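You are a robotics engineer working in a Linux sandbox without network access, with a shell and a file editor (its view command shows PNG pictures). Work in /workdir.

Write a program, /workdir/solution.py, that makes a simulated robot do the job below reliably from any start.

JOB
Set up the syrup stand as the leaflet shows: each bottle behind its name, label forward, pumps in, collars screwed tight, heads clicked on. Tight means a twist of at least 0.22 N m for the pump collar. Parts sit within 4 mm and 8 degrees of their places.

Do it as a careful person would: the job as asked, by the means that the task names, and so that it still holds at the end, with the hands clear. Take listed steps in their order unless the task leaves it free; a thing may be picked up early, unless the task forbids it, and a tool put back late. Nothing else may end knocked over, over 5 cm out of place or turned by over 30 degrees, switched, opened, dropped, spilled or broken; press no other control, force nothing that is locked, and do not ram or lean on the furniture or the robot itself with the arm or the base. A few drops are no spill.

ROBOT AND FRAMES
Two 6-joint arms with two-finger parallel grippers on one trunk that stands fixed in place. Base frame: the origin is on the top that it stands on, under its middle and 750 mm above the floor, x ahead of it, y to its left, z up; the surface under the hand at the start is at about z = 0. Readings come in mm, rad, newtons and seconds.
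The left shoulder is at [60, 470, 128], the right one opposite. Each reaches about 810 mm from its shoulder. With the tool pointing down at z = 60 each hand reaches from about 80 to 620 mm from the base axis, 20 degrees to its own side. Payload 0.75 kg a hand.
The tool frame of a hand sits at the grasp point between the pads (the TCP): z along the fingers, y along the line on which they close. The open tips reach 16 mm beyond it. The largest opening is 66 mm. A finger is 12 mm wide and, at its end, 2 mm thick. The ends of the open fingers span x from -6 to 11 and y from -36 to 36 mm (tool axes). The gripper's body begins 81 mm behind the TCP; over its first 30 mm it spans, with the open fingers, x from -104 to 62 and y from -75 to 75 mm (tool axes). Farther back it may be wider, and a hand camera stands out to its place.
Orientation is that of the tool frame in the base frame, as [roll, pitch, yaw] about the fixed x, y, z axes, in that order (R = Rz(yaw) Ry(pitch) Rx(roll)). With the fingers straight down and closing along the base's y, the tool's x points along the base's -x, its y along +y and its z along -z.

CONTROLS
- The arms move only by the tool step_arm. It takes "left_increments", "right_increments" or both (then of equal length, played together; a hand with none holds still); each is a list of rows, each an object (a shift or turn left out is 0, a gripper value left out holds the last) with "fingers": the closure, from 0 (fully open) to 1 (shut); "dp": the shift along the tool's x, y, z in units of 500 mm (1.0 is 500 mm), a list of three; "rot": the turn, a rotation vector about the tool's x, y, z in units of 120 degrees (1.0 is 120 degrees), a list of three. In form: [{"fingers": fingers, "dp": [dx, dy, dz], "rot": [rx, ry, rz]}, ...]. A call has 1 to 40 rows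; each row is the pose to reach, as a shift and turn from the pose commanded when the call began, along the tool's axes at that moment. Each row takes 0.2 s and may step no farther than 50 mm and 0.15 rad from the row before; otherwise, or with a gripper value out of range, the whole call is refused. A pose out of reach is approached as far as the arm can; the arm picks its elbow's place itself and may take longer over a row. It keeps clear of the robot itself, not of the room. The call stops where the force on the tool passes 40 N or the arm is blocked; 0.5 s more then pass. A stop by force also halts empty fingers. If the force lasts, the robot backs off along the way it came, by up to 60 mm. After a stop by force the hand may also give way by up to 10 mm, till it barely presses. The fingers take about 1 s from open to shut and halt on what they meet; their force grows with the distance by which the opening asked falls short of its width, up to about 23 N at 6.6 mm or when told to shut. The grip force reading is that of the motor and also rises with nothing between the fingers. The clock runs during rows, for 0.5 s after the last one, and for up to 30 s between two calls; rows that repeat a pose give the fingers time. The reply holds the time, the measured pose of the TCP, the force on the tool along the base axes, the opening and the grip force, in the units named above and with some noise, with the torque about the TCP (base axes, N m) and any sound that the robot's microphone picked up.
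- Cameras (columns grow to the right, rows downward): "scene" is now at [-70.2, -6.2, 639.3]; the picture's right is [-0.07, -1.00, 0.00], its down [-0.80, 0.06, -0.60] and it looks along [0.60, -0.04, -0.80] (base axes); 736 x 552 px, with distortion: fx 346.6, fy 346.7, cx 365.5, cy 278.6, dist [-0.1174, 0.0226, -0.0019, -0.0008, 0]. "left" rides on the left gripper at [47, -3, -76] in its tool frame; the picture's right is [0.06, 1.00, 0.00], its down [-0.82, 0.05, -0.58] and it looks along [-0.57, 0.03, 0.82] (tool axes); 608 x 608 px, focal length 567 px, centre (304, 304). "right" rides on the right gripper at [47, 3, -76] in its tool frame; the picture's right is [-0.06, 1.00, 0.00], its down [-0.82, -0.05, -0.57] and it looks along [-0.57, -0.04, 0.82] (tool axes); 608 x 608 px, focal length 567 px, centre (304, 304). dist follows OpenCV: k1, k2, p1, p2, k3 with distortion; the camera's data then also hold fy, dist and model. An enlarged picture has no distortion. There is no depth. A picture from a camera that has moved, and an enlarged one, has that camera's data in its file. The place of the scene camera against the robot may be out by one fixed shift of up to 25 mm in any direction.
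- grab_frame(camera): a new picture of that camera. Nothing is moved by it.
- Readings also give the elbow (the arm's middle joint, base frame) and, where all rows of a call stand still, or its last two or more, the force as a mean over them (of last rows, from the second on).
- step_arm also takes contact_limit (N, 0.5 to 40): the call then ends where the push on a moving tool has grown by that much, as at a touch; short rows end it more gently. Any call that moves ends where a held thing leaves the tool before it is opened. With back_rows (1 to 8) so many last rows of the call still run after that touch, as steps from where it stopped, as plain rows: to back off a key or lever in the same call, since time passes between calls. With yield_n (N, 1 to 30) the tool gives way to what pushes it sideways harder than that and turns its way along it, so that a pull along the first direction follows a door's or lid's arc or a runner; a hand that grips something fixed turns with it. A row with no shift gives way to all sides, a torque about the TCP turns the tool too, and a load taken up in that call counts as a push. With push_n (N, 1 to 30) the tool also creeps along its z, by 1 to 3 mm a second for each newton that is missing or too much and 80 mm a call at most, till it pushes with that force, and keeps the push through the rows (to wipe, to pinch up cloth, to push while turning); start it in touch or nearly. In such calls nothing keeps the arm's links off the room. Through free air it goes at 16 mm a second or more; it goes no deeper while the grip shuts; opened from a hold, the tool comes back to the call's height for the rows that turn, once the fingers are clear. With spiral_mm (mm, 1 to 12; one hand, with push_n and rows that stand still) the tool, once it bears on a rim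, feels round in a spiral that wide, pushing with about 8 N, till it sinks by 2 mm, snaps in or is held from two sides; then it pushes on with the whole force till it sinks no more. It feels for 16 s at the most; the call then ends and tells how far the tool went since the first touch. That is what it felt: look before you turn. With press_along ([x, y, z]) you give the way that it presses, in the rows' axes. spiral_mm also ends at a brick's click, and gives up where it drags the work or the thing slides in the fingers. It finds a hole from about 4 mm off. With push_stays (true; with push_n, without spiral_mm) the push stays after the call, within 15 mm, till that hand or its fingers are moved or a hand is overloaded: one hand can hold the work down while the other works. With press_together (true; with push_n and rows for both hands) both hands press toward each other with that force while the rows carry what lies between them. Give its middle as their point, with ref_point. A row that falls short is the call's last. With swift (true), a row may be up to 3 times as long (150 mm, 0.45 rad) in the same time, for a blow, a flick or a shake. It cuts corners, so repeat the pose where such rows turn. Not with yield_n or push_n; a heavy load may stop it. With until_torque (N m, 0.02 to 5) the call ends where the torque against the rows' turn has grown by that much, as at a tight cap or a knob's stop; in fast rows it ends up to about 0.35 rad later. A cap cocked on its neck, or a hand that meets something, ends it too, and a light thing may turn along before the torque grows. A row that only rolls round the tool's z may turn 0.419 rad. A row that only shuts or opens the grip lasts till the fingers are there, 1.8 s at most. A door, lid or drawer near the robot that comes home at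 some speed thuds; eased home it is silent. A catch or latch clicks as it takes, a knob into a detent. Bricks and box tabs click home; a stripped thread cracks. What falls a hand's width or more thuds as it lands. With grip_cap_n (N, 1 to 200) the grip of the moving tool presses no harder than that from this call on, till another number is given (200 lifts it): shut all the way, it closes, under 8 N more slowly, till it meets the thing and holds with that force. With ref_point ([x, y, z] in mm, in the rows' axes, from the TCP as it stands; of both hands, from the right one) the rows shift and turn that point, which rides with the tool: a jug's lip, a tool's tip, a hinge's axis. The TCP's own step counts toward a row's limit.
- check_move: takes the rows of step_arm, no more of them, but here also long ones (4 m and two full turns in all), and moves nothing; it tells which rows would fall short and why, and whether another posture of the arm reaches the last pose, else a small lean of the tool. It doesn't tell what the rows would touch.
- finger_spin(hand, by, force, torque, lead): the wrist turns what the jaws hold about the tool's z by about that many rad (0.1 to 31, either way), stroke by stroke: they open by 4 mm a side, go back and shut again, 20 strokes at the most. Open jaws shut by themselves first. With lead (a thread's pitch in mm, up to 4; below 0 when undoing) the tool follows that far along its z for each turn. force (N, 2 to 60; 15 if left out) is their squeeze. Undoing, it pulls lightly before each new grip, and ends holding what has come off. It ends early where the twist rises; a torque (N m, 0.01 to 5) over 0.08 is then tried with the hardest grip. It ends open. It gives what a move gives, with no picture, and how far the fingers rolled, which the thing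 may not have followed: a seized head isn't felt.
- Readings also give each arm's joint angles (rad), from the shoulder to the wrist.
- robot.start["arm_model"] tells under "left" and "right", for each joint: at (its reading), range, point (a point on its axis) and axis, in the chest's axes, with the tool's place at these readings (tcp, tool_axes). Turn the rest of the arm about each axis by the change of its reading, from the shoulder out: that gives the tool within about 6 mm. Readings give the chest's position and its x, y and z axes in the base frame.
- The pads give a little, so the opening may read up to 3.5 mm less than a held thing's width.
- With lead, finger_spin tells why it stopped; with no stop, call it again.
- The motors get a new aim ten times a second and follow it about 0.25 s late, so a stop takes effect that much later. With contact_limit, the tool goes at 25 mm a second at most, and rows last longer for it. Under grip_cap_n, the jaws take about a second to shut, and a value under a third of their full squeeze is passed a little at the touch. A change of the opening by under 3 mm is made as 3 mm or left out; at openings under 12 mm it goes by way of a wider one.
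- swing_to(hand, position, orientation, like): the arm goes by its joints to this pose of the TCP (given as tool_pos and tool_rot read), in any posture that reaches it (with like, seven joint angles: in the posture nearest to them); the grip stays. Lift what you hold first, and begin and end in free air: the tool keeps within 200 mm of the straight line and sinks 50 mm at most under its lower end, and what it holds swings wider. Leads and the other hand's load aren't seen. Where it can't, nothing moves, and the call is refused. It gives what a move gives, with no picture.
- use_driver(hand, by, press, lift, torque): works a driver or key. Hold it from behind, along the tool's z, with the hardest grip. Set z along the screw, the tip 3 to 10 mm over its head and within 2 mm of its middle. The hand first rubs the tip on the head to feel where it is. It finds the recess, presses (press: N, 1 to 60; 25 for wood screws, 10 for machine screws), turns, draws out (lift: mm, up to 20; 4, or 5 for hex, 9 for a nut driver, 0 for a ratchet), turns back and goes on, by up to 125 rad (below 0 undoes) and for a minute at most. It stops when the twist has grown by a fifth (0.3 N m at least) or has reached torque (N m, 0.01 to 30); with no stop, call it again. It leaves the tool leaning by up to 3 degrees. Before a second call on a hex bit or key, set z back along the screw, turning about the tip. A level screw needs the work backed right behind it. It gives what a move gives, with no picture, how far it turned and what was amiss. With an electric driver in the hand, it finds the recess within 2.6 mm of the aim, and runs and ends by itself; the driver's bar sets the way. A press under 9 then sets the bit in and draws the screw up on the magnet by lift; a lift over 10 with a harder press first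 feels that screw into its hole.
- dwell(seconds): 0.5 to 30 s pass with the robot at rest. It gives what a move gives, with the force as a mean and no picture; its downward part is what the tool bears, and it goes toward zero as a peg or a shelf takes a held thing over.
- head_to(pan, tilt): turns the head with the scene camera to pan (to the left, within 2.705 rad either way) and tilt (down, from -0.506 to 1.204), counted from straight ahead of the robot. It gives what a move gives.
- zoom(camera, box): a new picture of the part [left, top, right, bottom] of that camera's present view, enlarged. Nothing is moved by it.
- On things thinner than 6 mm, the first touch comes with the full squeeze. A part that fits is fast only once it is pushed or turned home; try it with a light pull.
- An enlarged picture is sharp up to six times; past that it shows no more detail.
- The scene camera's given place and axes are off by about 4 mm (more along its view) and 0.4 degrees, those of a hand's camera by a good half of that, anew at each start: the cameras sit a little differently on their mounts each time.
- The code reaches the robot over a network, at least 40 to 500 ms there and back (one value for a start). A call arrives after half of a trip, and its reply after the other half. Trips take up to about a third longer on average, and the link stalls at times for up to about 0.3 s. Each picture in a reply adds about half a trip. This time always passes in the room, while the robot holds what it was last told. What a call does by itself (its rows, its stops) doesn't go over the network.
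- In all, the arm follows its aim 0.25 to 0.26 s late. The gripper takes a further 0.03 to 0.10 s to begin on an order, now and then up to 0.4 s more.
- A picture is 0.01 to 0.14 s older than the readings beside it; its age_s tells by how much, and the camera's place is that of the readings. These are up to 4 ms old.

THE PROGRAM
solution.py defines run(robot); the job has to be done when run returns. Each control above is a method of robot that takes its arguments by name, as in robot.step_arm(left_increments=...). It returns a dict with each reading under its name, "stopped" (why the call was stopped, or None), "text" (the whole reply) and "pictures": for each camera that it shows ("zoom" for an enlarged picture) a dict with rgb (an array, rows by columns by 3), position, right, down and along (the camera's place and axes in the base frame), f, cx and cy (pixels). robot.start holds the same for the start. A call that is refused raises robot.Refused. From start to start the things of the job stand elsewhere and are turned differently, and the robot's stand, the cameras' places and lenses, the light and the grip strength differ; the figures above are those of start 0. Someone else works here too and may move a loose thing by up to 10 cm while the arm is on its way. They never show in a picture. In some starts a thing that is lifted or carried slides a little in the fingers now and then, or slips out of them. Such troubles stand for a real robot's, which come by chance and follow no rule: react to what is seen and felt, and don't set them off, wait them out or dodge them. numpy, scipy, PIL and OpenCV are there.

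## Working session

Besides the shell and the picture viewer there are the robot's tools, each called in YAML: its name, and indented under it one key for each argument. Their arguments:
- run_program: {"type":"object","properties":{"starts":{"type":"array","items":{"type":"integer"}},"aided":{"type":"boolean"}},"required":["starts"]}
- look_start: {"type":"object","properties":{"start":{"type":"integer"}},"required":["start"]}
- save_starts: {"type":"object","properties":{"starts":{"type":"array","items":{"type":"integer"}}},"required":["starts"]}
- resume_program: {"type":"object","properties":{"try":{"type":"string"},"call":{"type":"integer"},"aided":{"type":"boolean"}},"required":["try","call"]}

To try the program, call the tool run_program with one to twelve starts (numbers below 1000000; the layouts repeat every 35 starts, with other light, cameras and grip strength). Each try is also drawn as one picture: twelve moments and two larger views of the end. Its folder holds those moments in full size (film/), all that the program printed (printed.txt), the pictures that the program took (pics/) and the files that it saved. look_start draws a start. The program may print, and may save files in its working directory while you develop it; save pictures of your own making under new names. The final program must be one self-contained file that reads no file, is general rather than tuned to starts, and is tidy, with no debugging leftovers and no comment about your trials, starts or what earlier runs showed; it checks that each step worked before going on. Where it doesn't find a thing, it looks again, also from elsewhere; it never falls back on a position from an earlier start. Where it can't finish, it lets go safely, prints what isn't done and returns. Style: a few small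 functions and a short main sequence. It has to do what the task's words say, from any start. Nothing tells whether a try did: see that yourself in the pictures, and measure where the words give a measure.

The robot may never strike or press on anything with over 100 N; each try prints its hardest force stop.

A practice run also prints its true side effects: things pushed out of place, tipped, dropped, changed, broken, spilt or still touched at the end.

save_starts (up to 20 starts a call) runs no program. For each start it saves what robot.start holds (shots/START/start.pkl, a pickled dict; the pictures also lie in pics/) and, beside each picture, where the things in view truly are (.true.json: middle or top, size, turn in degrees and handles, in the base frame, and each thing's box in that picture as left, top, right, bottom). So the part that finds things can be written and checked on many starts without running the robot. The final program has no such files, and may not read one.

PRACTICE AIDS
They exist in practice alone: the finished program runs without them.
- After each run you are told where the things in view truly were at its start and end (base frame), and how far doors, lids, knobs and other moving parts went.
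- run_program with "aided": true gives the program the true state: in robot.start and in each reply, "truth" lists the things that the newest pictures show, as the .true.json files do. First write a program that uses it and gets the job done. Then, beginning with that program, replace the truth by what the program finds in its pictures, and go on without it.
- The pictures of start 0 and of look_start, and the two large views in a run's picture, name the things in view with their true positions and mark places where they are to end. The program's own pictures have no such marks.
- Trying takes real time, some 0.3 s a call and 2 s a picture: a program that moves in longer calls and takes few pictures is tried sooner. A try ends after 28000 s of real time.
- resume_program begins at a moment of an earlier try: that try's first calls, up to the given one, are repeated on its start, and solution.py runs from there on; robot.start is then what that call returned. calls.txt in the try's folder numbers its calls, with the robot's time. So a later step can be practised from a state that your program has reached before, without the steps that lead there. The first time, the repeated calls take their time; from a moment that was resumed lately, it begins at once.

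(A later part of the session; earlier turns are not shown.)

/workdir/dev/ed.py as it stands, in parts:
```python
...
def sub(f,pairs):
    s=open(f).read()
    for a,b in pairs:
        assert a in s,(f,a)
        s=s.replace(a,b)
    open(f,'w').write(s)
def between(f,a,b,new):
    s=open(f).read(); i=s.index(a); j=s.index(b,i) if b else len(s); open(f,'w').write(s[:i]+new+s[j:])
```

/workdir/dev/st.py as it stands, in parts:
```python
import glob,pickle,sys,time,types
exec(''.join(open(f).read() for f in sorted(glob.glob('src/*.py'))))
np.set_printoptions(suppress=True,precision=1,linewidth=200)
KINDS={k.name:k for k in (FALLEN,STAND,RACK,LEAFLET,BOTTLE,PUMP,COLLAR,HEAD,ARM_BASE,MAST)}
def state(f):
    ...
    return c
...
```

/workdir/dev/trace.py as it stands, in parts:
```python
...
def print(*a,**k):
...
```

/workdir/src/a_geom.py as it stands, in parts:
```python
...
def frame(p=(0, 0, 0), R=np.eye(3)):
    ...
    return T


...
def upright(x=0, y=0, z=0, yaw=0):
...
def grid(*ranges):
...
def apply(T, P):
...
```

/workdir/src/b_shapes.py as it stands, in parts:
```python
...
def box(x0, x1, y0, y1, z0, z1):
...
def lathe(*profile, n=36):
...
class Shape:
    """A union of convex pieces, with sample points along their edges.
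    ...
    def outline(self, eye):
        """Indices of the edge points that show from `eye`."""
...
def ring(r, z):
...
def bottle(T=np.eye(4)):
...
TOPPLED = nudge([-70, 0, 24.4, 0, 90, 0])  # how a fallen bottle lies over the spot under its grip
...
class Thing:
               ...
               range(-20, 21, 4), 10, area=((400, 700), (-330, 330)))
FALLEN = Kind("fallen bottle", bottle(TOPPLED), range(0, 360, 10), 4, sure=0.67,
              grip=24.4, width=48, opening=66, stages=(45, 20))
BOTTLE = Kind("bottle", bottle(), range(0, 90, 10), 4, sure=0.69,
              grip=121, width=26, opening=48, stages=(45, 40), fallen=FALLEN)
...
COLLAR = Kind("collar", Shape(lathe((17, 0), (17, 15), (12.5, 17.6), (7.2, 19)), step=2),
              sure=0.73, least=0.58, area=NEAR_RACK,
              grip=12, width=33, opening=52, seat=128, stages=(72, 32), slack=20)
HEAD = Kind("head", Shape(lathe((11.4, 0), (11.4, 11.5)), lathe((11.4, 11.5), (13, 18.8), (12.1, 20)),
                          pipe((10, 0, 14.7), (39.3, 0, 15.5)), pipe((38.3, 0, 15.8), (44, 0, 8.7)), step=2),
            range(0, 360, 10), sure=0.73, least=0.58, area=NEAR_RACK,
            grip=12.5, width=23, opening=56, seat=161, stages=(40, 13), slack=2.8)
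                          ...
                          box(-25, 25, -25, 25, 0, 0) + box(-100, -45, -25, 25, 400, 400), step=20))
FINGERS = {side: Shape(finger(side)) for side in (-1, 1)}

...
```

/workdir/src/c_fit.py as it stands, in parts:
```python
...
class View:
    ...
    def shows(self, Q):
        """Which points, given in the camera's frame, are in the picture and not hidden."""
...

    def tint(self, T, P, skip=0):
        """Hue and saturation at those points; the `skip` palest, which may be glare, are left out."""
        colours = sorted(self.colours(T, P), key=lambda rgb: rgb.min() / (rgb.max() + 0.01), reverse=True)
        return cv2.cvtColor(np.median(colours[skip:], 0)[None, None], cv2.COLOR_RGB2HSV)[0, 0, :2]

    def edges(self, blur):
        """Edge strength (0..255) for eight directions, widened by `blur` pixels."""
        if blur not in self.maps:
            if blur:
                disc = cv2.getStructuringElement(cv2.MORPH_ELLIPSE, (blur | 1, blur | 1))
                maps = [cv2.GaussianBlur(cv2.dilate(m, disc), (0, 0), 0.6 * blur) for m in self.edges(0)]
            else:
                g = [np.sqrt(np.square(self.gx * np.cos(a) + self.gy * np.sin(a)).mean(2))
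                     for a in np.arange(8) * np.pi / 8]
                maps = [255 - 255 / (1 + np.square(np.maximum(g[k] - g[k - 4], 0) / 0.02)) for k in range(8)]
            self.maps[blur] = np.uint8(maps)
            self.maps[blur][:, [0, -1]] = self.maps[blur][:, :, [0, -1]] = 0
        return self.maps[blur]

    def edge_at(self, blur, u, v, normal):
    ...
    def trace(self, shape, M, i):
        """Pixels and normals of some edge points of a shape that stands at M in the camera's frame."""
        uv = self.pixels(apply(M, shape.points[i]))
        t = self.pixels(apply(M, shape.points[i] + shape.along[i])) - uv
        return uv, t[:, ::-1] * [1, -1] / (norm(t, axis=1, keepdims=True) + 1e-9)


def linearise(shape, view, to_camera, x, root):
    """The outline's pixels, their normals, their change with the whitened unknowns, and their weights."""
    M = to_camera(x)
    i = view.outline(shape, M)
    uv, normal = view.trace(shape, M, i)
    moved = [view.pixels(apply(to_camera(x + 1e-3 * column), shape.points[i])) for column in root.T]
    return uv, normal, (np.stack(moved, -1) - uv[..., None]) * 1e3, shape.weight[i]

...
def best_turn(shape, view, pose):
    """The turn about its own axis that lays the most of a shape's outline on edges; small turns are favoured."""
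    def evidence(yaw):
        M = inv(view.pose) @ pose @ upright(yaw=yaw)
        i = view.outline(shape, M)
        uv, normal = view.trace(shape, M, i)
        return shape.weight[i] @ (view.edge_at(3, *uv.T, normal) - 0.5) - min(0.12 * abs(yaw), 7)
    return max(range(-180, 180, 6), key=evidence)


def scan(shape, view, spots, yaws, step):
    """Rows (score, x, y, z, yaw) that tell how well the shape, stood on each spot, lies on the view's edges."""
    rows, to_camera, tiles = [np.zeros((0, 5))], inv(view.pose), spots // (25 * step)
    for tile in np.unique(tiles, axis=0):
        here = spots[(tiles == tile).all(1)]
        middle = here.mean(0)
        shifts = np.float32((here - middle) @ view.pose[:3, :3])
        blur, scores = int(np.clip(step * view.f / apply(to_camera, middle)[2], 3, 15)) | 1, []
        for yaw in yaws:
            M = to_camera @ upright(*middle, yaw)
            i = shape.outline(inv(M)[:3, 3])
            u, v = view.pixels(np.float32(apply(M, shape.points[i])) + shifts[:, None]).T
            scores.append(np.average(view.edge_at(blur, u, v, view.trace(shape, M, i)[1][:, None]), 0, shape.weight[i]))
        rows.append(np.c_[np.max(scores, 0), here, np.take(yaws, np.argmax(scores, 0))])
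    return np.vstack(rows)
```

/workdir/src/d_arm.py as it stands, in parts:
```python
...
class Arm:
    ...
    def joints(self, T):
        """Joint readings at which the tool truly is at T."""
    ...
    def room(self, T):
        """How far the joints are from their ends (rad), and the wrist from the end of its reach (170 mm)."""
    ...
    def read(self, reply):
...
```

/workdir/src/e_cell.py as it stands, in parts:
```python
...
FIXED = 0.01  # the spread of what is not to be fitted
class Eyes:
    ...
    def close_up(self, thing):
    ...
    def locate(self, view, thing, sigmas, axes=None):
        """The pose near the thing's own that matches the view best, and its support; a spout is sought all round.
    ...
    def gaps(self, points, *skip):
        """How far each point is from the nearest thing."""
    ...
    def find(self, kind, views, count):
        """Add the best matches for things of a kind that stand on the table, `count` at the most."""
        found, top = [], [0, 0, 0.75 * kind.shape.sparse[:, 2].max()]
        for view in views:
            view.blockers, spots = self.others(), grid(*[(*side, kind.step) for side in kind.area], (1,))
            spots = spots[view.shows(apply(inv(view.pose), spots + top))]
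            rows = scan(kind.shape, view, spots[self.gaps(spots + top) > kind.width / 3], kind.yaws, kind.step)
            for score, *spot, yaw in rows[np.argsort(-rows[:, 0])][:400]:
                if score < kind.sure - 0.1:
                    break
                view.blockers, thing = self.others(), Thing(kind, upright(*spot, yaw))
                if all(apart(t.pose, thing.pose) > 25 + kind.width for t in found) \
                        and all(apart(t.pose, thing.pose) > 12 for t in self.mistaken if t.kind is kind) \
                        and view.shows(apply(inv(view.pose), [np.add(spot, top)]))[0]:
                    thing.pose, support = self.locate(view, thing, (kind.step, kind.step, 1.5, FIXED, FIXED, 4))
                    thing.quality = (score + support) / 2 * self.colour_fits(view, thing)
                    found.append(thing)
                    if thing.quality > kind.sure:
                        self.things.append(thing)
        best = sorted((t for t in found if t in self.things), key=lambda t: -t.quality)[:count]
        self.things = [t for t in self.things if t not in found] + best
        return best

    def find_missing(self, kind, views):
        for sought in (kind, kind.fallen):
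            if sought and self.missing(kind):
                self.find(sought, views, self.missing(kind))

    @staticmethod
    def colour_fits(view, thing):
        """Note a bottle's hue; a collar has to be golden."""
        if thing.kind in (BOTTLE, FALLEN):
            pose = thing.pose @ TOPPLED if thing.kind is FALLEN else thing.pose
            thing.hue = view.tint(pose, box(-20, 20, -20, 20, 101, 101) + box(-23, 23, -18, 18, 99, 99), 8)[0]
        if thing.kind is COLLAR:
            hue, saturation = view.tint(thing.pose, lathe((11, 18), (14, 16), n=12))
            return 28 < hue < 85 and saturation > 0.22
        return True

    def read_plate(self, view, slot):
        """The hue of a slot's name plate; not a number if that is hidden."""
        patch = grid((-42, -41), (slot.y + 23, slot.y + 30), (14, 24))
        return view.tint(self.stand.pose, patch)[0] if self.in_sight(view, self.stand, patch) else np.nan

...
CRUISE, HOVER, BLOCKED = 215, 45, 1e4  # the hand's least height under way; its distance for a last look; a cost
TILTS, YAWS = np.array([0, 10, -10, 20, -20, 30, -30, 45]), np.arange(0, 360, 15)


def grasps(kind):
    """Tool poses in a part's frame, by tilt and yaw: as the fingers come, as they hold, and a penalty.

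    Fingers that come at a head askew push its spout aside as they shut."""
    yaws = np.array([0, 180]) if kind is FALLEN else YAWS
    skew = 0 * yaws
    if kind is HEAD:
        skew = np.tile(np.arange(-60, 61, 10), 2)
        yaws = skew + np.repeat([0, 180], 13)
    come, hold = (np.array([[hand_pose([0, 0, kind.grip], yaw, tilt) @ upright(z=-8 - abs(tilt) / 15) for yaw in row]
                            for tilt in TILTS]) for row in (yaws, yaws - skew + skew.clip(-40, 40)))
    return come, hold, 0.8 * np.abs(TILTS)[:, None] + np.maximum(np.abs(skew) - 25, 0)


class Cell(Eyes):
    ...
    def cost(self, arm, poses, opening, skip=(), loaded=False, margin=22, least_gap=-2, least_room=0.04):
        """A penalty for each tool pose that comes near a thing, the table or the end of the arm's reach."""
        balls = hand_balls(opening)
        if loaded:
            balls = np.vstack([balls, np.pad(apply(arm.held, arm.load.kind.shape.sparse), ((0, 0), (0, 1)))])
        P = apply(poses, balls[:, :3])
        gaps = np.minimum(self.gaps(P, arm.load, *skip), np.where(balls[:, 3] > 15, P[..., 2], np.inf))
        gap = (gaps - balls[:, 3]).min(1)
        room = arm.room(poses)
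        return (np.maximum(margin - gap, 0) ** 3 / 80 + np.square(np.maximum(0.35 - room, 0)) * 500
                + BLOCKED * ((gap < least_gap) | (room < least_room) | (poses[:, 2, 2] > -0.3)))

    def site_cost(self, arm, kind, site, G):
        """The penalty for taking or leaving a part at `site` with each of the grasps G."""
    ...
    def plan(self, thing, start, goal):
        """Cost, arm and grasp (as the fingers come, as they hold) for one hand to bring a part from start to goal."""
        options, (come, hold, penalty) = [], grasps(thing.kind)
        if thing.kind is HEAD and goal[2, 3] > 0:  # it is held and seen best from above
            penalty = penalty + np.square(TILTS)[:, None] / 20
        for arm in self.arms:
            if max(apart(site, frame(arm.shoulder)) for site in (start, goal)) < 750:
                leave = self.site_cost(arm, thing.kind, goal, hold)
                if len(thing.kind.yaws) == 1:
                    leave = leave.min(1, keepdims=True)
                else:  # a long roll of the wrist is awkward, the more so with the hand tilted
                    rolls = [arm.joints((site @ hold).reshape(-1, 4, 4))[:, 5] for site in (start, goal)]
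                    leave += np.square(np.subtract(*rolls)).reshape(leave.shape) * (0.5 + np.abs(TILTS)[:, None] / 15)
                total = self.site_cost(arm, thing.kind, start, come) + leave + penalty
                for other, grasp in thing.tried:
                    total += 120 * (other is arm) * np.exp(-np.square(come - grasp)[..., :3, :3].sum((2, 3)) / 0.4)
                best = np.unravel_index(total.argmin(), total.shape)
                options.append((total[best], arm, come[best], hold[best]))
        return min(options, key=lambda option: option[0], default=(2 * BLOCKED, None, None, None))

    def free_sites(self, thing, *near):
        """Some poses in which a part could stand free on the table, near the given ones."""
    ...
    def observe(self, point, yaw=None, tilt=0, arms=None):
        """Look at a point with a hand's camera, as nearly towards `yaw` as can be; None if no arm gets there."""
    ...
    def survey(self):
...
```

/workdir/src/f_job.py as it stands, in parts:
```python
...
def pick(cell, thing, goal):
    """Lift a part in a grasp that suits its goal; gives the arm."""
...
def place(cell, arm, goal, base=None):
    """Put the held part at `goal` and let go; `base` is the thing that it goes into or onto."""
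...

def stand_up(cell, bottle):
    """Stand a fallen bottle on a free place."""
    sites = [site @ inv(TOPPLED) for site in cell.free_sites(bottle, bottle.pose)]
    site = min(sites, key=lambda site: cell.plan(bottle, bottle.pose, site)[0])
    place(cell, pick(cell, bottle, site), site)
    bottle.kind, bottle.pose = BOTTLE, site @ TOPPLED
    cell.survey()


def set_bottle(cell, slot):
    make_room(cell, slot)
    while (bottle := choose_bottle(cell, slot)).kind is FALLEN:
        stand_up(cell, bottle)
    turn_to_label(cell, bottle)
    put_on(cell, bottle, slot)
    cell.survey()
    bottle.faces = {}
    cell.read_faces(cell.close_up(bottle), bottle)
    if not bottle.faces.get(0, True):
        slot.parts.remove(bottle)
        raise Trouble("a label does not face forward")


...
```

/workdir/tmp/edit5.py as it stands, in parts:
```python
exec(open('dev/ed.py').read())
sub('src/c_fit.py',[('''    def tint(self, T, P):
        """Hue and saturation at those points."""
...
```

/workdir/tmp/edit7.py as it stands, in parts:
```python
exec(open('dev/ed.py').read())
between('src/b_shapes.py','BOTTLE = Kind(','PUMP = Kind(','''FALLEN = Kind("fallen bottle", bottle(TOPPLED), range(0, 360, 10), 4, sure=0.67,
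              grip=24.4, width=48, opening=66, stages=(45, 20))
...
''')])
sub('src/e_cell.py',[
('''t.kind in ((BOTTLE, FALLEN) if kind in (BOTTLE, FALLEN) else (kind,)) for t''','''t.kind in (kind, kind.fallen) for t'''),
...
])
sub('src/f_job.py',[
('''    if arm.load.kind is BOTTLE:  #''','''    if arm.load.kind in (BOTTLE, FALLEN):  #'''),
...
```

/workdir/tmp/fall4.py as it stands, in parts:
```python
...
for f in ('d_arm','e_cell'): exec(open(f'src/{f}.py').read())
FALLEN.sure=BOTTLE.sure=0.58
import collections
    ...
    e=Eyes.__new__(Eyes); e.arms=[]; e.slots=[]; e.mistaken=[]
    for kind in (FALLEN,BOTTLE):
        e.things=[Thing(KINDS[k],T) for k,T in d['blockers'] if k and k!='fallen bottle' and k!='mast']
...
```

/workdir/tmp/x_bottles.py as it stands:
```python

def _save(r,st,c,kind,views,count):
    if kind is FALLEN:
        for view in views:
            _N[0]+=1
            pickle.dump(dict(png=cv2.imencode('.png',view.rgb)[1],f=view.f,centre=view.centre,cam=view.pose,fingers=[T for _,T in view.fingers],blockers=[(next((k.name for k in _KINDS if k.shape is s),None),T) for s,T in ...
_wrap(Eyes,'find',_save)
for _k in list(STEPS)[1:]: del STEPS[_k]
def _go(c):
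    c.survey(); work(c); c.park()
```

```bash
cd /workdir; cat > tmp/edit8.py <<'E'
exec(open('dev/ed.py').read())
sub('src/b_shapes.py',[('sure=0.67,\n              grip=24.4, width=48, opening=66, stages=(45, 20))','sure=0.65,\n              grip=24.4, width=49, opening=66, stages=(45, 40))'),
('''FINGERS = {''','''FALLEN_NECK = Shape(apply(TOPPLED, lathe((13.6, 112), (13.6, 132.6))), lines=[apply(TOPPLED, ring(9.3, 132.8))],
                    blanks=[apply(TOPPLED, box(-24.4, 24.4, -24.4, 24.4, 1, 104.5))], step=2)
FINGERS = {''')])
between('src/c_fit.py','    def tint(','    def edges(','''    def tint(self, T, P, share=1.0):
        """Hue and saturation of the most vivid `share` of those points; the rest may be glare."""
        colours = sorted(self.colours(T, P), key=lambda rgb: rgb.min() / (rgb.max() + 0.01))[:round(share * len(P))]
        return cv2.cvtColor(np.median(colours, 0)[None, None], cv2.COLOR_RGB2HSV)[0, 0, :2]

''')
sub('src/c_fit.py',[('''keepdims=True) + 1e-9)

''','''keepdims=True) + 1e-9)

    def evidence(self, shape, T, chance):
        """By how much more than by `chance` the outline of a shape that stands at T lies on edges."""
        M = inv(self.pose) @ T
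        i = self.outline(shape, M)
        uv, normal = self.trace(shape, M, i)
        return shape.weight[i] @ (self.edge_at(3, *uv.T, normal) - chance)

''')])
between('src/c_fit.py','    def evidence(yaw):','def scan(','''    return max(range(-180, 180, 6),
               key=lambda yaw: view.evidence(shape, pose @ upright(yaw=yaw), 0.5) - min(0.12 * abs(yaw), 7))


''')
between('src/e_cell.py','    @staticmethod\n    def colour_fits','    def read_plate','''    def plausible(self, view, thing):
        """Note a bottle's hue. A fallen one has to lie free and be vivid but not like wood; a collar is golden."""
        if thing.kind is BOTTLE:
            thing.hue = view.tint(thing.pose, box(-20, 20, -20, 20, 101, 101) + box(-23, 23, -18, 18, 99, 99), 0.5)[0]
        if thing.kind is FALLEN:
            top = apply(thing.pose, grid((-60, 30, 6), (-18, 19, 6), (48, 49)))
            shown = top[view.shows(apply(inv(view.pose), top))]
            thing.hue, saturation = view.tint(frame(), shown, 0.33) if len(shown) > 30 else (0, 0)
            return saturation > 0.5 and not 12 < thing.hue < 33 and self.gaps(top - (0, 0, 24)).min() > 0
        if thing.kind is COLLAR:
            hue, saturation = view.tint(thing.pose, lathe((11, 18), (14, 16), n=12))
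            return 28 < hue < 85 and saturation > 0.22
        return True

''')
sub('src/e_cell.py',[('self.colour_fits(','self.plausible('),
(''' | (poses[:, 2, 2] > -0.3)))''','))'),
('''TILTS, YAWS = np.array([0, 10, -10, 20, -20, 30, -30, 45]), np.arange(0, 360, 15)
''','''YAWS = np.arange(0, 360, 15)
'''),
('''    yaws = np.array([0, 180]) if kind is FALLEN else YAWS
    skew = 0 * yaws
''','''    tilts, yaws, skew = np.array([0, 10, -10, 20, -20, 30, -30, 45]), YAWS, 0 * YAWS
    if kind is FALLEN:
        tilts, yaws, skew = np.array([30, -30, 45, -45, 60, -60]), np.array([0, 180]), np.zeros(2)
'''),
('for tilt in TILTS])','for tilt in tilts])'),
('0.8 * np.abs(TILTS)[:, None]','0.8 * np.abs(tilts)[:, None]'),
('''        if thing.kind is HEAD and goal[2, 3] > 0:  # it is held and seen best from above
            penalty = penalty + np.square(TILTS)[:, None] / 20
''','''        tilts = np.degrees(np.arccos(-hold[..., 2, 2].clip(-1, 1)))
        if thing.kind is HEAD and goal[2, 3] > 0:  # it is held and seen best from above
            penalty += np.square(tilts) / 20
'''),
('(0.5 + np.abs(TILTS)[:, None] / 15)','(0.5 + tilts / 15)'),
])
between('src/f_job.py','def stand_up','def set_bottle','''def stand_up(cell, bottle):
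    """Make out which end of a fallen bottle has the neck, and stand it on a free place."""
    end_for_end, neck = upright(x=-34.5, yaw=180), np.zeros(2)
    for view in filter(None, (cell.close_up(bottle), cell.observe(apply(bottle.pose, [-17, 0, 56])))):
        pose, _ = cell.locate(view, bottle, (4, 4, 1.5, FIXED, FIXED, 3))
        neck += [view.evidence(FALLEN_NECK, T, 0.25) for T in (pose, pose @ end_for_end)]
    if neck[1] > neck[0]:
        bottle.pose = bottle.pose @ end_for_end
    sites = [site @ inv(TOPPLED) for site in cell.free_sites(bottle, bottle.pose)]
    site = min(sites, key=lambda site: cell.plan(bottle, bottle.pose, site)[0])
    place(cell, pick(cell, bottle, site), site)
    bottle.kind, bottle.pose = BOTTLE, site @ TOPPLED
    cell.survey()


''')
E
python3 tmp/edit8.py; awk 'length>120{print FILENAME": "FNR}' src/*.py; grep -n TILTS src/*.py; sed -i 's/^FALLEN.sure=BOTTLE.sure=0.58/FALLEN.sure=0.6/; s/for kind in (FALLEN,BOTTLE)/for kind in (FALLEN,)/; s/,end=. | . if kind is FALLEN else ..n.,/,/' tmp/fall4.py; (python3 tmp/fall4.py 0 > tmp/pa.txt &  python3 tmp/fall4.py 1 > tmp/pb.txt; wait); sort tmp/pa.txt tmp/pb.txt | sed 's/.pkl//; s/ [0-9]*s$//; s/ f / /' | paste - - - | cut -c1-200;  python3 dev/resume.py runs/036_start201 115 tmp/x_bottles.py
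```

```text
211/f010 half 1 +0.71	211/f011 half 1 	211/f013 hand 1 
211/f014 hand 1 +0.77	211/f015 hand 1 +0.80	211/f022 half 2 +0.77 +0.72
211/f023 half 2 	211/f025 hand 2 +0.79	211/f026 hand 2 +0.84
211/f027 hand 2 +0.84	211/f034 half 3 +0.72 +0.71 +0.70	211/f035 half 3 
211/f037 hand 3 +0.82 +0.75	211/f038 hand 3 +0.82	211/f039 hand 3 +0.83 +0.75
213/f010 half 1 +0.77	213/f011 half 1 	213/f013 hand 1 
213/f014 hand 1 +0.77	213/f015 hand 1 +0.79	213/f024 half 2 +0.77 +0.75
213/f025 half 2 	213/f027 hand 2 +0.76	213/f028 hand 2 +0.84
213/f029 hand 2 +0.81	215/f010 half 1 +0.67	215/f011 half 1 
215/f013 hand 1 +0.66	215/f014 hand 1 +0.85	215/f015 hand 1 
215/f022 half 2 +0.82 +0.66	215/f023 half 2 	215/f025 hand 2 +0.78
215/f026 hand 2 +0.80	215/f027 hand 2 +0.81 +0.72	217/f016 half 1 
217/f017 half 1 	217/f019 hand 1 	217/f020 hand 1 -0.64@407,-14
217/f021 hand 1 	217/f028 half 2 +0.73	217/f029 half 2 
217/f031 hand 2 +0.81 +0.69	217/f032 hand 2 +0.87	217/f033 hand 2 +0.85 +0.65
219/f046 half 1 +0.73	219/f047 half 1 	219/f049 hand 1 +0.74
219/f050 hand 1 +0.73	219/f051 hand 1 +0.79	221/f010 half 1 +0.69
221/f011 half 1 	221/f013 hand 1 	221/f014 hand 1 +0.72
221/f015 hand 1 +0.67	221/f022 half 2 +0.84 +0.67	221/f023 half 2 
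221/f025 hand 2 +0.78	221/f026 hand 2 +0.80 +0.62	221/f027 hand 2 +0.77
221/f034 half 3 +0.83 +0.82 +0.67	221/f035 half 3 	221/f037 hand 3 +0.77
221/f038 hand 3 +0.83	221/f039 hand 3 +0.74	
```

resume_program:
  try: "runs/036_start201"
  call: 115
  aided: true

```text
start 201: the program ran to its end; ended at 426 s after 111 calls; force stops 0; side effects: none; picture: runs/039_start201/film.png
truly, at the start (base frame, mm): vanilla syrup middle [208.0, 188.0, 66.0], turned -172.0 degrees; dip pump middle [383.0, -255.0, 82.0], turned -90.0 degrees; cherry syrup middle [315.0, 155.0, 66.0], turned 130.0 degrees; dip pump middle [383.0, -310.0, 82.0], turned -90.0 degrees; mint syrup middle [119.0, 77.0, 66.0], turned -59.0 degrees; dip pump middle [383.0, -365.0, 82.0], turned -90.0 degrees; pump collar middle [152.0, -207.0, 10.0], turned -68.0 degrees; pump head middle [169.0, -292.0, 10.0], turned 3.0 degrees; pump collar middle [240.0, -291.0, 10.0], turned -70.0 degrees; pump head middle [242.0, -402.0, 10.0], turned -18.0 degrees; pump collar middle [327.0, -292.0, 10.0], turned -93.0 degrees; pump head middle [303.0, -369.0, 10.0], turned -21.0 degrees; mill case middle [313.0, 610.0, 53.0], turned -90.0 degrees; thumb nut middle [263.0, 470.0, 9.0], turned -90.0 degrees; domed thumb nut middle [333.0, 470.0, 10.0], turned -90.0 degrees; thumb nut middle [198.0, 470.0, 9.0], turned -90.0 degrees
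truly, at the end (base frame, mm): vanilla syrup middle [263.0, 4.0, 76.0], turned -90.0 degrees; dip pump middle [383.0, -255.0, 82.0], turned -90.0 degrees; cherry syrup middle [277.0, 201.0, 25.0], turned -153.0 degrees; dip pump middle [383.0, -310.0, 82.0], turned -90.0 degrees; mint syrup middle [263.0, -164.0, 76.0], turned -91.0 degrees; dip pump middle [383.0, -365.0, 82.0], turned -90.0 degrees; pump collar middle [152.0, -207.0, 10.0], turned -68.0 degrees; pump head middle [169.0, -292.0, 10.0], turned 3.0 degrees; pump collar middle [240.0, -291.0, 10.0], turned -70.0 degrees; pump head middle [242.0, -402.0, 10.0], turned -18.0 degrees; pump collar middle [327.0, -292.0, 10.0], turned -93.0 degrees; pump head middle [303.0, -369.0, 10.0], turned -21.0 degrees; grounds drawer middle [248.0, 359.0, 21.0], turned -86.0 degrees; thumb nut middle [198.0, 470.0, 9.0], turned -90.0 degrees; thumb nut middle [263.0, 470.0, 9.0], turned -90.0 degrees; crank middle [391.0, 401.0, 19.0], turned -93.0 degrees
Trying again: a fallen bottle is out of reach.
Trying again: a fallen bottle is out of reach.
Trying again: a fallen bottle is out of reach.
Trying again: a fallen bottle is out of reach.
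Trying again: a fallen bottle is out of reach.
CRASH Trouble('a fallen bottle is out of reach')
```

```bash
cd /workdir; grep -v 'cal sup' runs/039_start201/log.txt | head -14 | cut -c1-200; cat > tmp/reach.py <<'E'
exec(open('dev/st.py').read())
c=state('runs/036_start201/state0115.pkl'); c.things=[t for t in c.things if not (t.kind is BOTTLE and t.pose[2,3]<5)]
b=Thing(FALLEN,upright()); c.things.append(b)
come,hold,pen=grasps(FALLEN); ok=np.array([[0,1],[1,0]]*3,bool)
for p in ((285,205),(150,150),(380,60),(150,0),(380,-100),(330,280),(150,-120)):
    row=[]
    for yaw in range(0,360,30):
        b.pose=upright(*p,0,yaw)
        row.append(min(c.site_cost(arm,FALLEN,b.pose,come)[ok].min() for arm in c.arms))
    print('start',p,np.minimum(row,9999).round().astype(int))
b.pose=upright(500,500)
for p in ((285,205),(150,150),(380,60),(150,0),(330,140)):
  for arm in c.arms:
    print('goal',p,arm.name,np.minimum([c.site_cost(arm,FALLEN,upright(*p,0,yaw)@inv(TOPPLED),hold)[ok] for yaw in range(0,360,30)],9999).min(0).round().astype(int))
b.pose=upright(283,205,0,118)
for arm in c.arms:
    T=b.pose@come[ok]; print(arm.name,c.site_cost(arm,FALLEN,b.pose,come)[ok],arm.room(T)); print(arm.joints(T))
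E
python3 tmp/reach.py
```

```text
    #117 t263 track S o001_stand (273.0 -80.2 -0.0 yaw 0 lean 0.0) moved [ 0.  0. -0.] [-0.  0.  0.] sup 0.92 
    #118 t263 track S o002_rack (395.1 -310.5 -0.8 yaw 0 lean 0.0) moved [-0.2  0.2  0. ] [-0.   0.   0.3] sup 0.81 
#120 t263 FOUND bottle []
#120 t263 FOUND fallen bottle [('(300.0 174.3 -0.2 yaw -62 lean 0.0)', 0.71, 359)]
== #120 t263 bottle in 0
   plate 0 3.75
   plate 85 36.67
   #123 t284 travel left (210.7 276.0 215.0 yaw -50 tilt 0)
    #124 t284 stand_up S o005_fallen bottle (300.7 174.3 -0.9 yaw -62 lean 0.0) moved [ 0.8 -0.1 -0.7] [ 0.  -0.  -0.2] sup 0.68 ERR [ 11.9 -23.   -1.5] yaw -179 TILT 90
    #124 t284 stand_up H o006_fallen bottle (299.1 174.2 0.6 yaw -62 lean 0.0) moved [-0.8 -0.2  0.8] [-0.   0.   0.2] sup 0.70 ERR [ 10.3 -23.1   0. ] yaw -179 TILT 90
   #124 t284 PICK fallen bottle (283.9 204.9 -0.2 yaw 118 lean 0.0) cost 10584
!! #124 t284 Trying again: a fallen bottle is out of reach.
    #128 t293 track S o007_stand (273.0 -80.2 -0.0 yaw 0 lean 0.0) moved [ 0.  0. -0.] [-0.  0.  0.] sup 0.93 
    #129 t293 track S o008_rack (395.1 -310.5 -0.8 yaw 0 lean 0.0) moved [-0.2  0.2  0. ] [-0.   0.   0.3] sup 0.80 
start (285, 205) [   6    0    0    0 9999   19    0    0    0   16   41   33]
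start (150, 150) [   0    0    0 9999   40    0    0    0    9   10    0    8]
start (380, 60) [9999 9999   81    0   23    5    0   14    9   13 9999 9999]
start (150, 0) [20  0  0 30 10  0 62  0 10 36  0  0]
start (380, -100) [9999 9999 9999   14   34   99 9999 9999 9999 9999 9999 9999]
start (330, 280) [  13    0    0    0   10 9999    0    0    0    2   23  162]
start (150, -120) [  86 9999    2    0    1    0    0    0   39 9999  161 9999]
goal (285, 205) left [0 0 0 0 0 0]
goal (285, 205) right [9999   36   28   28 9999 9999]
goal (150, 150) left [0 0 0 0 0 0]
goal (150, 150) right [53  0  0  0 19  9]
goal (380, 60) left [0 0 0 0 0 0]
goal (380, 60) right [ 1  0  0  0 12  1]
goal (150, 0) left [0 0 0 0 0 0]
goal (150, 0) right [9 1 0 0 0 0]
goal (330, 140) left [0 0 0 0 0 0]
goal (330, 140) right [  40    0    1    1 9999 9999]
left [10070.4 10070.4 10078.7 10078.7 10192.8 11083.7] [-0.  -0.   0.   0.  -0.1  0.3]
[[-0.8 -0.   2.5 -0.5  0.2  0.8]
 [-0.8 -0.   2.5 -0.5  0.2 -2.3]
 [-0.8 -0.   2.7 -2.3  0.3  2.7]
 [-0.8 -0.   2.7 -2.3  0.3 -0.5]
 [-0.7  0.1  2.8 -2.6  0.8  3.1]
 [-0.7  0.1  2.8 -2.6  0.8 -0.1]]
right [10096.6 10096.6 10152.4 10152.4 10276.1 11223.8] [-0.1 -0.1 -0.1 -0.1 -0.2 -0.2]
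[[ 1.4  1.3  0.2 -0.4  2.   2.3]
 [ 1.4  1.3  0.2 -0.4  2.  -0.8]
 [ 1.4  1.3  0.2 -0.6  2.2  2.2]
 [ 1.4  1.3  0.2 -0.6  2.2 -0.9]
 [ 1.4  1.4  0.2 -0.8  2.3  2.1]
 [ 1.4  1.4  0.2 -0.8  2.3 -1. ]]
```

```bash
cd /workdir && wc -l src/*.py && cat src/f_job.py
```

```text
   82 src/a_geom.py
  173 src/b_shapes.py
  156 src/c_fit.py
  165 src/d_arm.py
  367 src/e_cell.py
  396 src/f_job.py
 1339 total


# ---------------------------------------------------------------- handling

def sight(cell, arm, thing, sigmas):
    """Correct a thing's pose by a look from the hand, if need be by a second one from farther off."""
    pose, support = cell.locate(arm.look(), thing, sigmas)
    if support < thing.kind.least:
        arm.move(arm.tool() @ upright(z=-20), 10)
        pose, support = cell.locate(arm.look(), thing, sigmas)
    if support < thing.kind.least:
        cell.forget(thing)
        raise Trouble(f"a {thing.kind.name} is not where it should be")
    thing.pose = pose


def refit(cell, arm, view, near, far):
    """Correct how the hand holds its part: by a little, or by more if that matches the view clearly better."""
    little, more = (cell.locate(view, arm.load, sigmas, arm.tool()) for sigmas in (near, far))
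    pose, support = more if more[1] > little[1] + 0.05 else little
    if support > 0.45:
        arm.load.pose, arm.held = pose, inv(arm.tool()) @ pose


def check_grip(arm):
    if not arm.holds(arm.load.kind):
        raise Trouble(f"a {arm.load.kind.name} has slipped from the fingers")


def gauge(cell, arm):
    """Check that the hand still holds its part and measure how, since it may have slid; gives the picture."""
    check_grip(arm)
    view = arm.look()
    if arm.load.kind in (BOTTLE, FALLEN):  # its foot is out of the hand camera's sight
        refit(cell, arm, cell.close_up(arm.load), (1.5, 1.5, 1.5, 1, 1.5, 1.5), (3, 1.5, 4, 1, 6, 3))
        refit(cell, arm, view, (1.5, 1, 1.5, 0.3, 0.3, 1), (4, 1.5, 5, 0.3, 0.3, 2))
    else:
        refit(cell, arm, view, (1.5, 1, 1.5, 1, 1, 2), (4, 1.5, 5, 1.5 if arm.load.kind is PUMP else 4, 7, 5))
    return view


def close_in(cell, arm, thing, grasp):
    """From just above, bring the open fingers round a thing."""
    arm.move(thing.pose @ grasp @ upright(z=-27), 10)
    arm.creep(thing.pose @ grasp, 10)
    if (inv(arm.tool()) @ thing.pose @ grasp)[2, 3] > 6:
        raise Trouble(f"the fingers met something on their way to a {thing.kind.name}")
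    sight(cell, arm, thing, (1.5, 1.5, 1, FIXED, FIXED, 2))
    arm.settle(thing.pose @ grasp)


def approach(cell, thing, goal):
    """Bring the hand that suits a part and its goal over the part; gives the arm and the grasp."""
    for _ in range(3):
        cost, arm, come, hold = cell.plan(thing, thing.pose, goal)
        if cost > BLOCKED:
            break
        expected, lean = thing.pose, FIXED if thing.pose[2, 3] < 150 else 3
        arm.grip(thing.kind.opening, grip_cap_n=200)
        thing.tried.append((arm, come))
        cell.travel(arm, thing.pose @ come @ upright(z=-HOVER))
        sight(cell, arm, thing, (4, 4, 2, lean, lean, 4))
        if abs(yaw_of(inv(expected) @ thing.pose)) < 12:
            return arm, come, hold
        thing.tried.pop()
    raise Trouble(f"a {thing.kind.name} is out of reach")


def pick(cell, thing, goal):
    """Lift a part in a grasp that suits its goal; gives the arm."""
    arm, come, hold = approach(cell, thing, goal)
    close_in(cell, arm, thing, come)
    held, origin = inv(arm.tool()) @ thing.pose @ come @ inv(hold), thing.pose
    arm.grip(0)
    if not arm.holds(thing.kind):
        raise Trouble(f"the fingers missed a {thing.kind.name}")
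    arm.load, arm.origin, arm.goal = thing, origin, goal
    arm.held = upright(y=-apply(held, [0, 0, thing.kind.grip])[1]) @ held
    arm.move(raised(arm.tool(), thing.kind.stages[0]), 15)
    gauge(cell, arm)
    arm.origin = upright(*origin[:3, 3], yaw_of(thing.pose))
    return arm


def take_aim(cell, arm, goal, base):
    """Carry the held part to near its goal and look at what it goes onto; gives the goal as it shows from there."""
    T = raised(goal, arm.load.kind.stages[0]) @ inv(arm.held)
    if base and arm.load.kind in (COLLAR, HEAD):  # the part would hide its base
        aside = arm.aimed(T, np.r_[goal[:2, 3], 165], 22)
        T = aside if cell.cost(arm, aside[None], arm.opening, loaded=True)[0] < 80 else T
    cell.travel(arm, T)
    if base and cell.track(cell.stand):
        raise Trouble("the stand has been shifted")
    view = gauge(cell, arm)
    pose, support = cell.locate(view, base, (1.5, 1.5, 1, FIXED, FIXED, 0.3)) if base else (None, 0)
    return frame((pose - base.pose)[:3, 3]) @ goal if support > 0.68 else goal


def lower(cell, arm, goal, force):
    """Lower the held part towards its goal till the hand bears `force`; gives by how much it has stayed short."""
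    high, low = arm.load.kind.stages
    over = lambda height: raised(goal, height) @ inv(arm.held)
    arm.move(over(high), 15)
    arm.move(over(low), 10)
    gauge(cell, arm)
    arm.settle(over(low))
    arm.creep(over(-4), np.clip(low / 10, 2.6, 10), force)
    gauge(cell, arm)
    return (arm.tool() - over(0))[2, 3]


def let_go(arm, kind):
    arm.grip(kind.opening, grip_cap_n=200)
    arm.move(arm.tool() @ upright(z=-HOVER), 15)


def place(cell, arm, goal, base=None):
    """Put the held part at `goal` and let go; `base` is the thing that it goes into or onto."""
    thing, kind = arm.load, arm.load.kind
    if len(kind.yaws) == 1:
        turns = np.array([upright(yaw=yaw) for yaw in YAWS])
        cost = cell.site_cost(arm, kind, goal, turns @ inv(arm.held))
        goal = goal @ turns[np.argmin(cost + 0.03 * np.abs(wrap(YAWS + yaw_of(goal) - yaw_of(thing.pose))))]
    for force in (3, 5, 8):
        aim = take_aim(cell, arm, goal, base)
        short = lower(cell, arm, aim, force)
        if short < (kind.slack if base else 12):
            thing.pose, thing.tried, arm.load = aim, [], None
            arm.grip(kind.width + 7)
            let_go(arm, kind)
            return
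        arm.move(raised(arm.tool(), max(kind.stages[0] - short, 10)), 15)
    raise Trouble(f"a {kind.name} does not go home")


def ease(cell, thing, goal, direct):
    """Set a part down elsewhere first if that makes its way much easier than `direct`."""
    if direct > 90:
        cost, site = cell.halfway(thing, goal)
        if cost + 50 < direct:
            place(cell, pick(cell, thing, site), site)


def put_on(cell, thing, slot):
    """Bring a part to its place in a slot and check that it sits there."""
    goal, base = cell.seat(slot, thing.kind.seat), (slot.parts or [cell.stand])[-1]
    if slot.parts:
        goal[:2, 3] = base.pose[:2, 3]
    if thing.kind is not PUMP:
        ease(cell, thing, goal, cell.plan(thing, thing.pose, goal)[0])
    arm = pick(cell, thing, goal)
    place(cell, arm, goal, base)
    sight(cell, arm, thing, (1.5, 1.5, thing.kind.slack / 3, 1.5, 1.5, 4))
    if thing.pose[2, 3] > goal[2, 3] + 6:
        raise Trouble(f"a {thing.kind.name} does not sit right")
    thing.pose = goal if base is cell.stand else upright(*thing.pose[:2, 3], goal[2, 3], yaw_of(thing.pose))
    slot.parts.append(thing)


def put_back(cell, arm):
    """Put the held part where it was taken from; if that fails, choose a free place for the next try."""
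    try:
        place(cell, arm, arm.origin)
    except Trouble:
        if arm.load and arm.load.kind is not PUMP:
            cost = lambda site: cell.site_cost(arm, arm.load.kind, site, inv(arm.held)[None])[0]
            arm.origin = min(cell.free_sites(arm.load, arm.tool()), key=cost, default=arm.origin)
        raise


def recover(cell):
    """Put back what a hand still holds, and draw the hands clear."""
    for arm in cell.arms:
        if arm.load and not arm.holds(arm.load.kind):
            arm.load.pose = min(arm.origin, arm.goal, key=lambda site: apart(site, arm.tool()))
            arm.load = None
        if arm.load:
            put_back(cell, arm)
        elif arm.tool()[2, 3] < CRUISE:
            arm.grip(max(arm.opening + 12, 40) if arm.opening < 36 else arm.opening, grip_cap_n=200)
            arm.move(at_least(arm.tool(), CRUISE), 15)


# ---------------------------------------------------------------- the steps of the leaflet

def turn_to_label(cell, bottle):
    """Look at a bottle's faces till it is clear which has the label; its x then points that way."""
    cell.read_faces(cell.close_up(bottle), bottle)
    for yaw in sorted(range(0, 360, 90), key=lambda yaw: -abs(wrap(yaw_of(bottle.pose) + yaw))):
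        if not any(bottle.faces.values()) and len(bottle.faces) < 3 and yaw not in bottle.faces:
            if view := cell.observe(apply(bottle.pose, [0, 0, 70]), yaw_of(bottle.pose) + yaw + 180, 15):
                cell.read_faces(view, bottle)
    yaw = max(range(0, 360, 90), key=lambda yaw: bottle.faces.get(yaw, 0.5))
    bottle.pose = bottle.pose @ upright(yaw=yaw)
    bottle.faces = {(face - yaw) % 360: score for face, score in bottle.faces.items()}


def make_room(cell, slot):
    """Move out the small parts that will be hemmed in once a bottle stands in this slot."""
    for thing in cell.loose(COLLAR) + cell.loose(HEAD):
        if apart(thing.pose, cell.seat(slot)) < 150:
            goal = cell.seat(cell.slots[1], thing.kind.seat)
            now = cell.plan(thing, thing.pose, goal)[0]
            cell.things.append(Thing(BOTTLE, cell.seat(slot)))
            later = cell.plan(thing, thing.pose, goal)[0]
            cell.things.pop()
            if later > now + 60:
                ease(cell, thing, goal, later)


def choose_bottle(cell, slot):
    """The bottle whose colour goes with a slot's name plate; a hidden plate gets the one that is left over."""
    bottles, slots = cell.seek(BOTTLE), [s for s in cell.slots if not s.parts]
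    cell.park()
    view = cell.close_up(cell.stand)
    hues = np.array([cell.read_plate(view, s) for s in slots])
    if np.isnan(hues).sum() > 1 and np.isnan(hues[slots.index(slot)]):
        raise Trouble("a name plate is hidden")
    misfits = np.nan_to_num(np.abs(wrap(hues[:, None] - [bottle.hue for bottle in bottles])), nan=25)
    for i, j in zip(*linear_sum_assignment(misfits)):
        if slots[i] is slot:
            return bottles[j]
    raise Trouble("a bottle is not to be found")


def stand_up(cell, bottle):
    """Make out which end of a fallen bottle has the neck, and stand it on a free place."""
    end_for_end, neck = upright(x=-34.5, yaw=180), np.zeros(2)
    for view in filter(None, (cell.close_up(bottle), cell.observe(apply(bottle.pose, [-17, 0, 56])))):
        pose, _ = cell.locate(view, bottle, (4, 4, 1.5, FIXED, FIXED, 3))
        neck += [view.evidence(FALLEN_NECK, T, 0.25) for T in (pose, pose @ end_for_end)]
    if neck[1] > neck[0]:
        bottle.pose = bottle.pose @ end_for_end
    sites = [site @ inv(TOPPLED) for site in cell.free_sites(bottle, bottle.pose)]
    site = min(sites, key=lambda site: cell.plan(bottle, bottle.pose, site)[0])
    place(cell, pick(cell, bottle, site), site)
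    bottle.kind, bottle.pose = BOTTLE, site @ TOPPLED
    cell.survey()


def set_bottle(cell, slot):
    make_room(cell, slot)
    while (bottle := choose_bottle(cell, slot)).kind is FALLEN:
        stand_up(cell, bottle)
    turn_to_label(cell, bottle)
    put_on(cell, bottle, slot)
    cell.survey()
    bottle.faces = {}
    cell.read_faces(cell.close_up(bottle), bottle)
    if not bottle.faces.get(0, True):
        slot.parts.remove(bottle)
        raise Trouble("a label does not face forward")


def easiest(cell, kind, slot):
    """The loose part that lies on the slot already, or else the one that is easiest to bring there."""
    goal = cell.seat(slot, kind.seat)
    return min(cell.seek(kind), key=lambda t: (apart(t.pose, goal) > 30, cell.plan(t, t.pose, goal)[0]))


def set_pump(cell, slot):
    put_on(cell, easiest(cell, PUMP, slot), slot)


def set_collar(cell, slot):
    put_on(cell, easiest(cell, COLLAR, slot), slot)


def tighten(arm):
    """Turn on in small steps with the full grip; tells whether the twist rose well over what is asked."""
    arm.roll(0.06)
    friction = arm.twist
    arm.grip(0, grip_cap_n=200)
    for _ in range(16):
        arm.roll(0.05)
        if arm.twist - friction > 0.33:
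            return True
    return False


def come_over(cell, thing, grasp, height):
    """Bring the nearer hand over a part in the stand, facing away from its shoulder; gives the arm and the grasp."""
    arm = min(cell.arms, key=lambda arm: apart(thing.pose, arm.base(arm.error) @ frame(arm.shoulder)))
    grasp = upright(yaw=arm.bearing(thing.pose) - yaw_of(thing.pose)) @ grasp
    arm.grip(thing.kind.opening, grip_cap_n=200)
    cell.travel(arm, raised(thing.pose @ grasp, height))
    return arm, grasp


def screw(cell, slot):
    """Run a collar down stroke by stroke with a light grip, then tighten it."""
    collar, snug, straight = slot.parts[2], False, hand_pose([0, 0, COLLAR.grip + 8], 0)
    arm, grasp = come_over(cell, collar, straight, HOVER)
    sight(cell, arm, collar, (4, 4, 2, FIXED, FIXED, FIXED))
    close_in(cell, arm, collar, grasp)
    for _ in range(9):
        arm.roll((-1 if snug else -2.7) - arm.q[5])
        sight(cell, arm, collar, (1.5, 1.5, 2.5, FIXED, FIXED, FIXED))
        arm.settle(upright(*collar.pose[:3, 3], yaw_of(arm.tool() @ DOWN)) @ straight)
        if snug and tighten(arm):
            break
        arm.grip(0, grip_cap_n=10)
        snug = bool(arm.roll(2.7 - arm.q[5], push_n=3, until_torque=0.1)["stopped"])
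        arm.grip(COLLAR.opening)
    else:
        raise Trouble("a collar does not get tight")
    let_go(arm, COLLAR)
    sight(cell, arm, collar, (1.5, 1.5, 2.5, FIXED, FIXED, FIXED))
    if collar.pose[2, 3] - cell.seat(slot, TIGHT)[2, 3] > 3.5:
        raise Trouble("a collar is stuck before it is down")
    collar.pose[2, 3] = cell.seat(slot, TIGHT)[2, 3]


def set_head(cell, slot):
    put_on(cell, easiest(cell, HEAD, slot), slot)


def press(cell, arm, head, tips, home):
    """Press a head down with the flat ends of the fingers; tells whether it was heard to click, or is down."""
    T = upright(*head.pose[:2, 3], home[2, 3], yaw_of(head.pose)) @ tips
    arm.grip(15)
    arm.move(raised(T, 18), 10)
    arm.settle(raised(T, 18))
    snapped = arm.creep(raised(T, -19), 3.5, 27)
    down = (arm.tool() - T)[2, 3] < -0.5
    arm.move(raised(T, 27), 12)
    arm.grip(HEAD.opening)
    head.pose, _ = cell.locate(arm.look(), head, (2, 2, 4, 3, 3, 4))
    return snapped or (down and head.pose[2, 3] < home[2, 3] + 2.5)


def turn_head(cell, head, by):
    """Turn a head on its stem, with a light grip."""
    turned = head.pose @ upright(yaw=by)
    arm, come, _ = approach(cell, head, turned)
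    close_in(cell, arm, head, come)
    arm.grip(0, grip_cap_n=10)
    arm.move(head.pose @ upright(yaw=by) @ inv(head.pose) @ arm.tool(), 10)
    let_go(arm, HEAD)
    head.pose = turned


def click(cell, slot):
    """Click a head on, once it points forward."""
    head, home = slot.parts[3], cell.seat(slot, CLICKED)
    arm, tips = come_over(cell, head, hand_pose([0, 0, 38], 0), 22)
    sight(cell, arm, head, (2, 2, 2, 2, 2, 5))
    if abs(askew := yaw_of(inv(home) @ head.pose)) > 4:
        turn_head(cell, head, np.clip(-askew, -60, 60))
        raise Trouble("a head did not point forward")
    if not any(press(cell, arm, head, tips, home) for _ in range(3)):
        raise Trouble("a head does not click")


STEPS = {"bottle in": set_bottle, "pump in": set_pump, "collar on": set_collar, "collar tight": screw,
         "head on": set_head, "head clicked": click}
FIRST_STEP = 0, 1, 2, 4, 6  # the step that puts on the first, the second, ... part


def work(cell):
    """Do each step for all three slots; after a mishap, clear up, look round and try again."""
    failures, upset = Counter(), False
    turn = lambda slot: (slot.done, failures[slot, slot.done], -slot.y if slot.done else slot.y)
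    while (slot := min(cell.slots, key=turn)).done < len(STEPS):
        try:
            if upset:
                recover(cell)
                cell.survey()
            upset = False
            list(STEPS.values())[slot.done](cell, slot)
            slot.done += 1
        except (Trouble, cell.robot.Refused) as trouble:
            failures[slot, slot.done] += 1
            if failures[slot, slot.done] > 5:
                raise
            print(f"Trying again: {trouble}.")
            upset, slot.done = True, min(slot.done, FIRST_STEP[len(slot.parts)])


def run(robot):
    cell = Cell(robot)
    try:
        cell.park()
        cell.find_furniture()
        cell.find_parts()
        for arm in cell.arms:
            cell.calibrate(arm)
        cell.survey()
        work(cell)
    except (Trouble, robot.Refused) as trouble:
        print(f"Stopped: {trouble}. Not done:", [list(STEPS)[slot.done:] for slot in cell.slots])
        for _ in range(3):
            with suppress(Trouble, robot.Refused):
                recover(cell)
    with suppress(Trouble, robot.Refused):
        cell.park()
```

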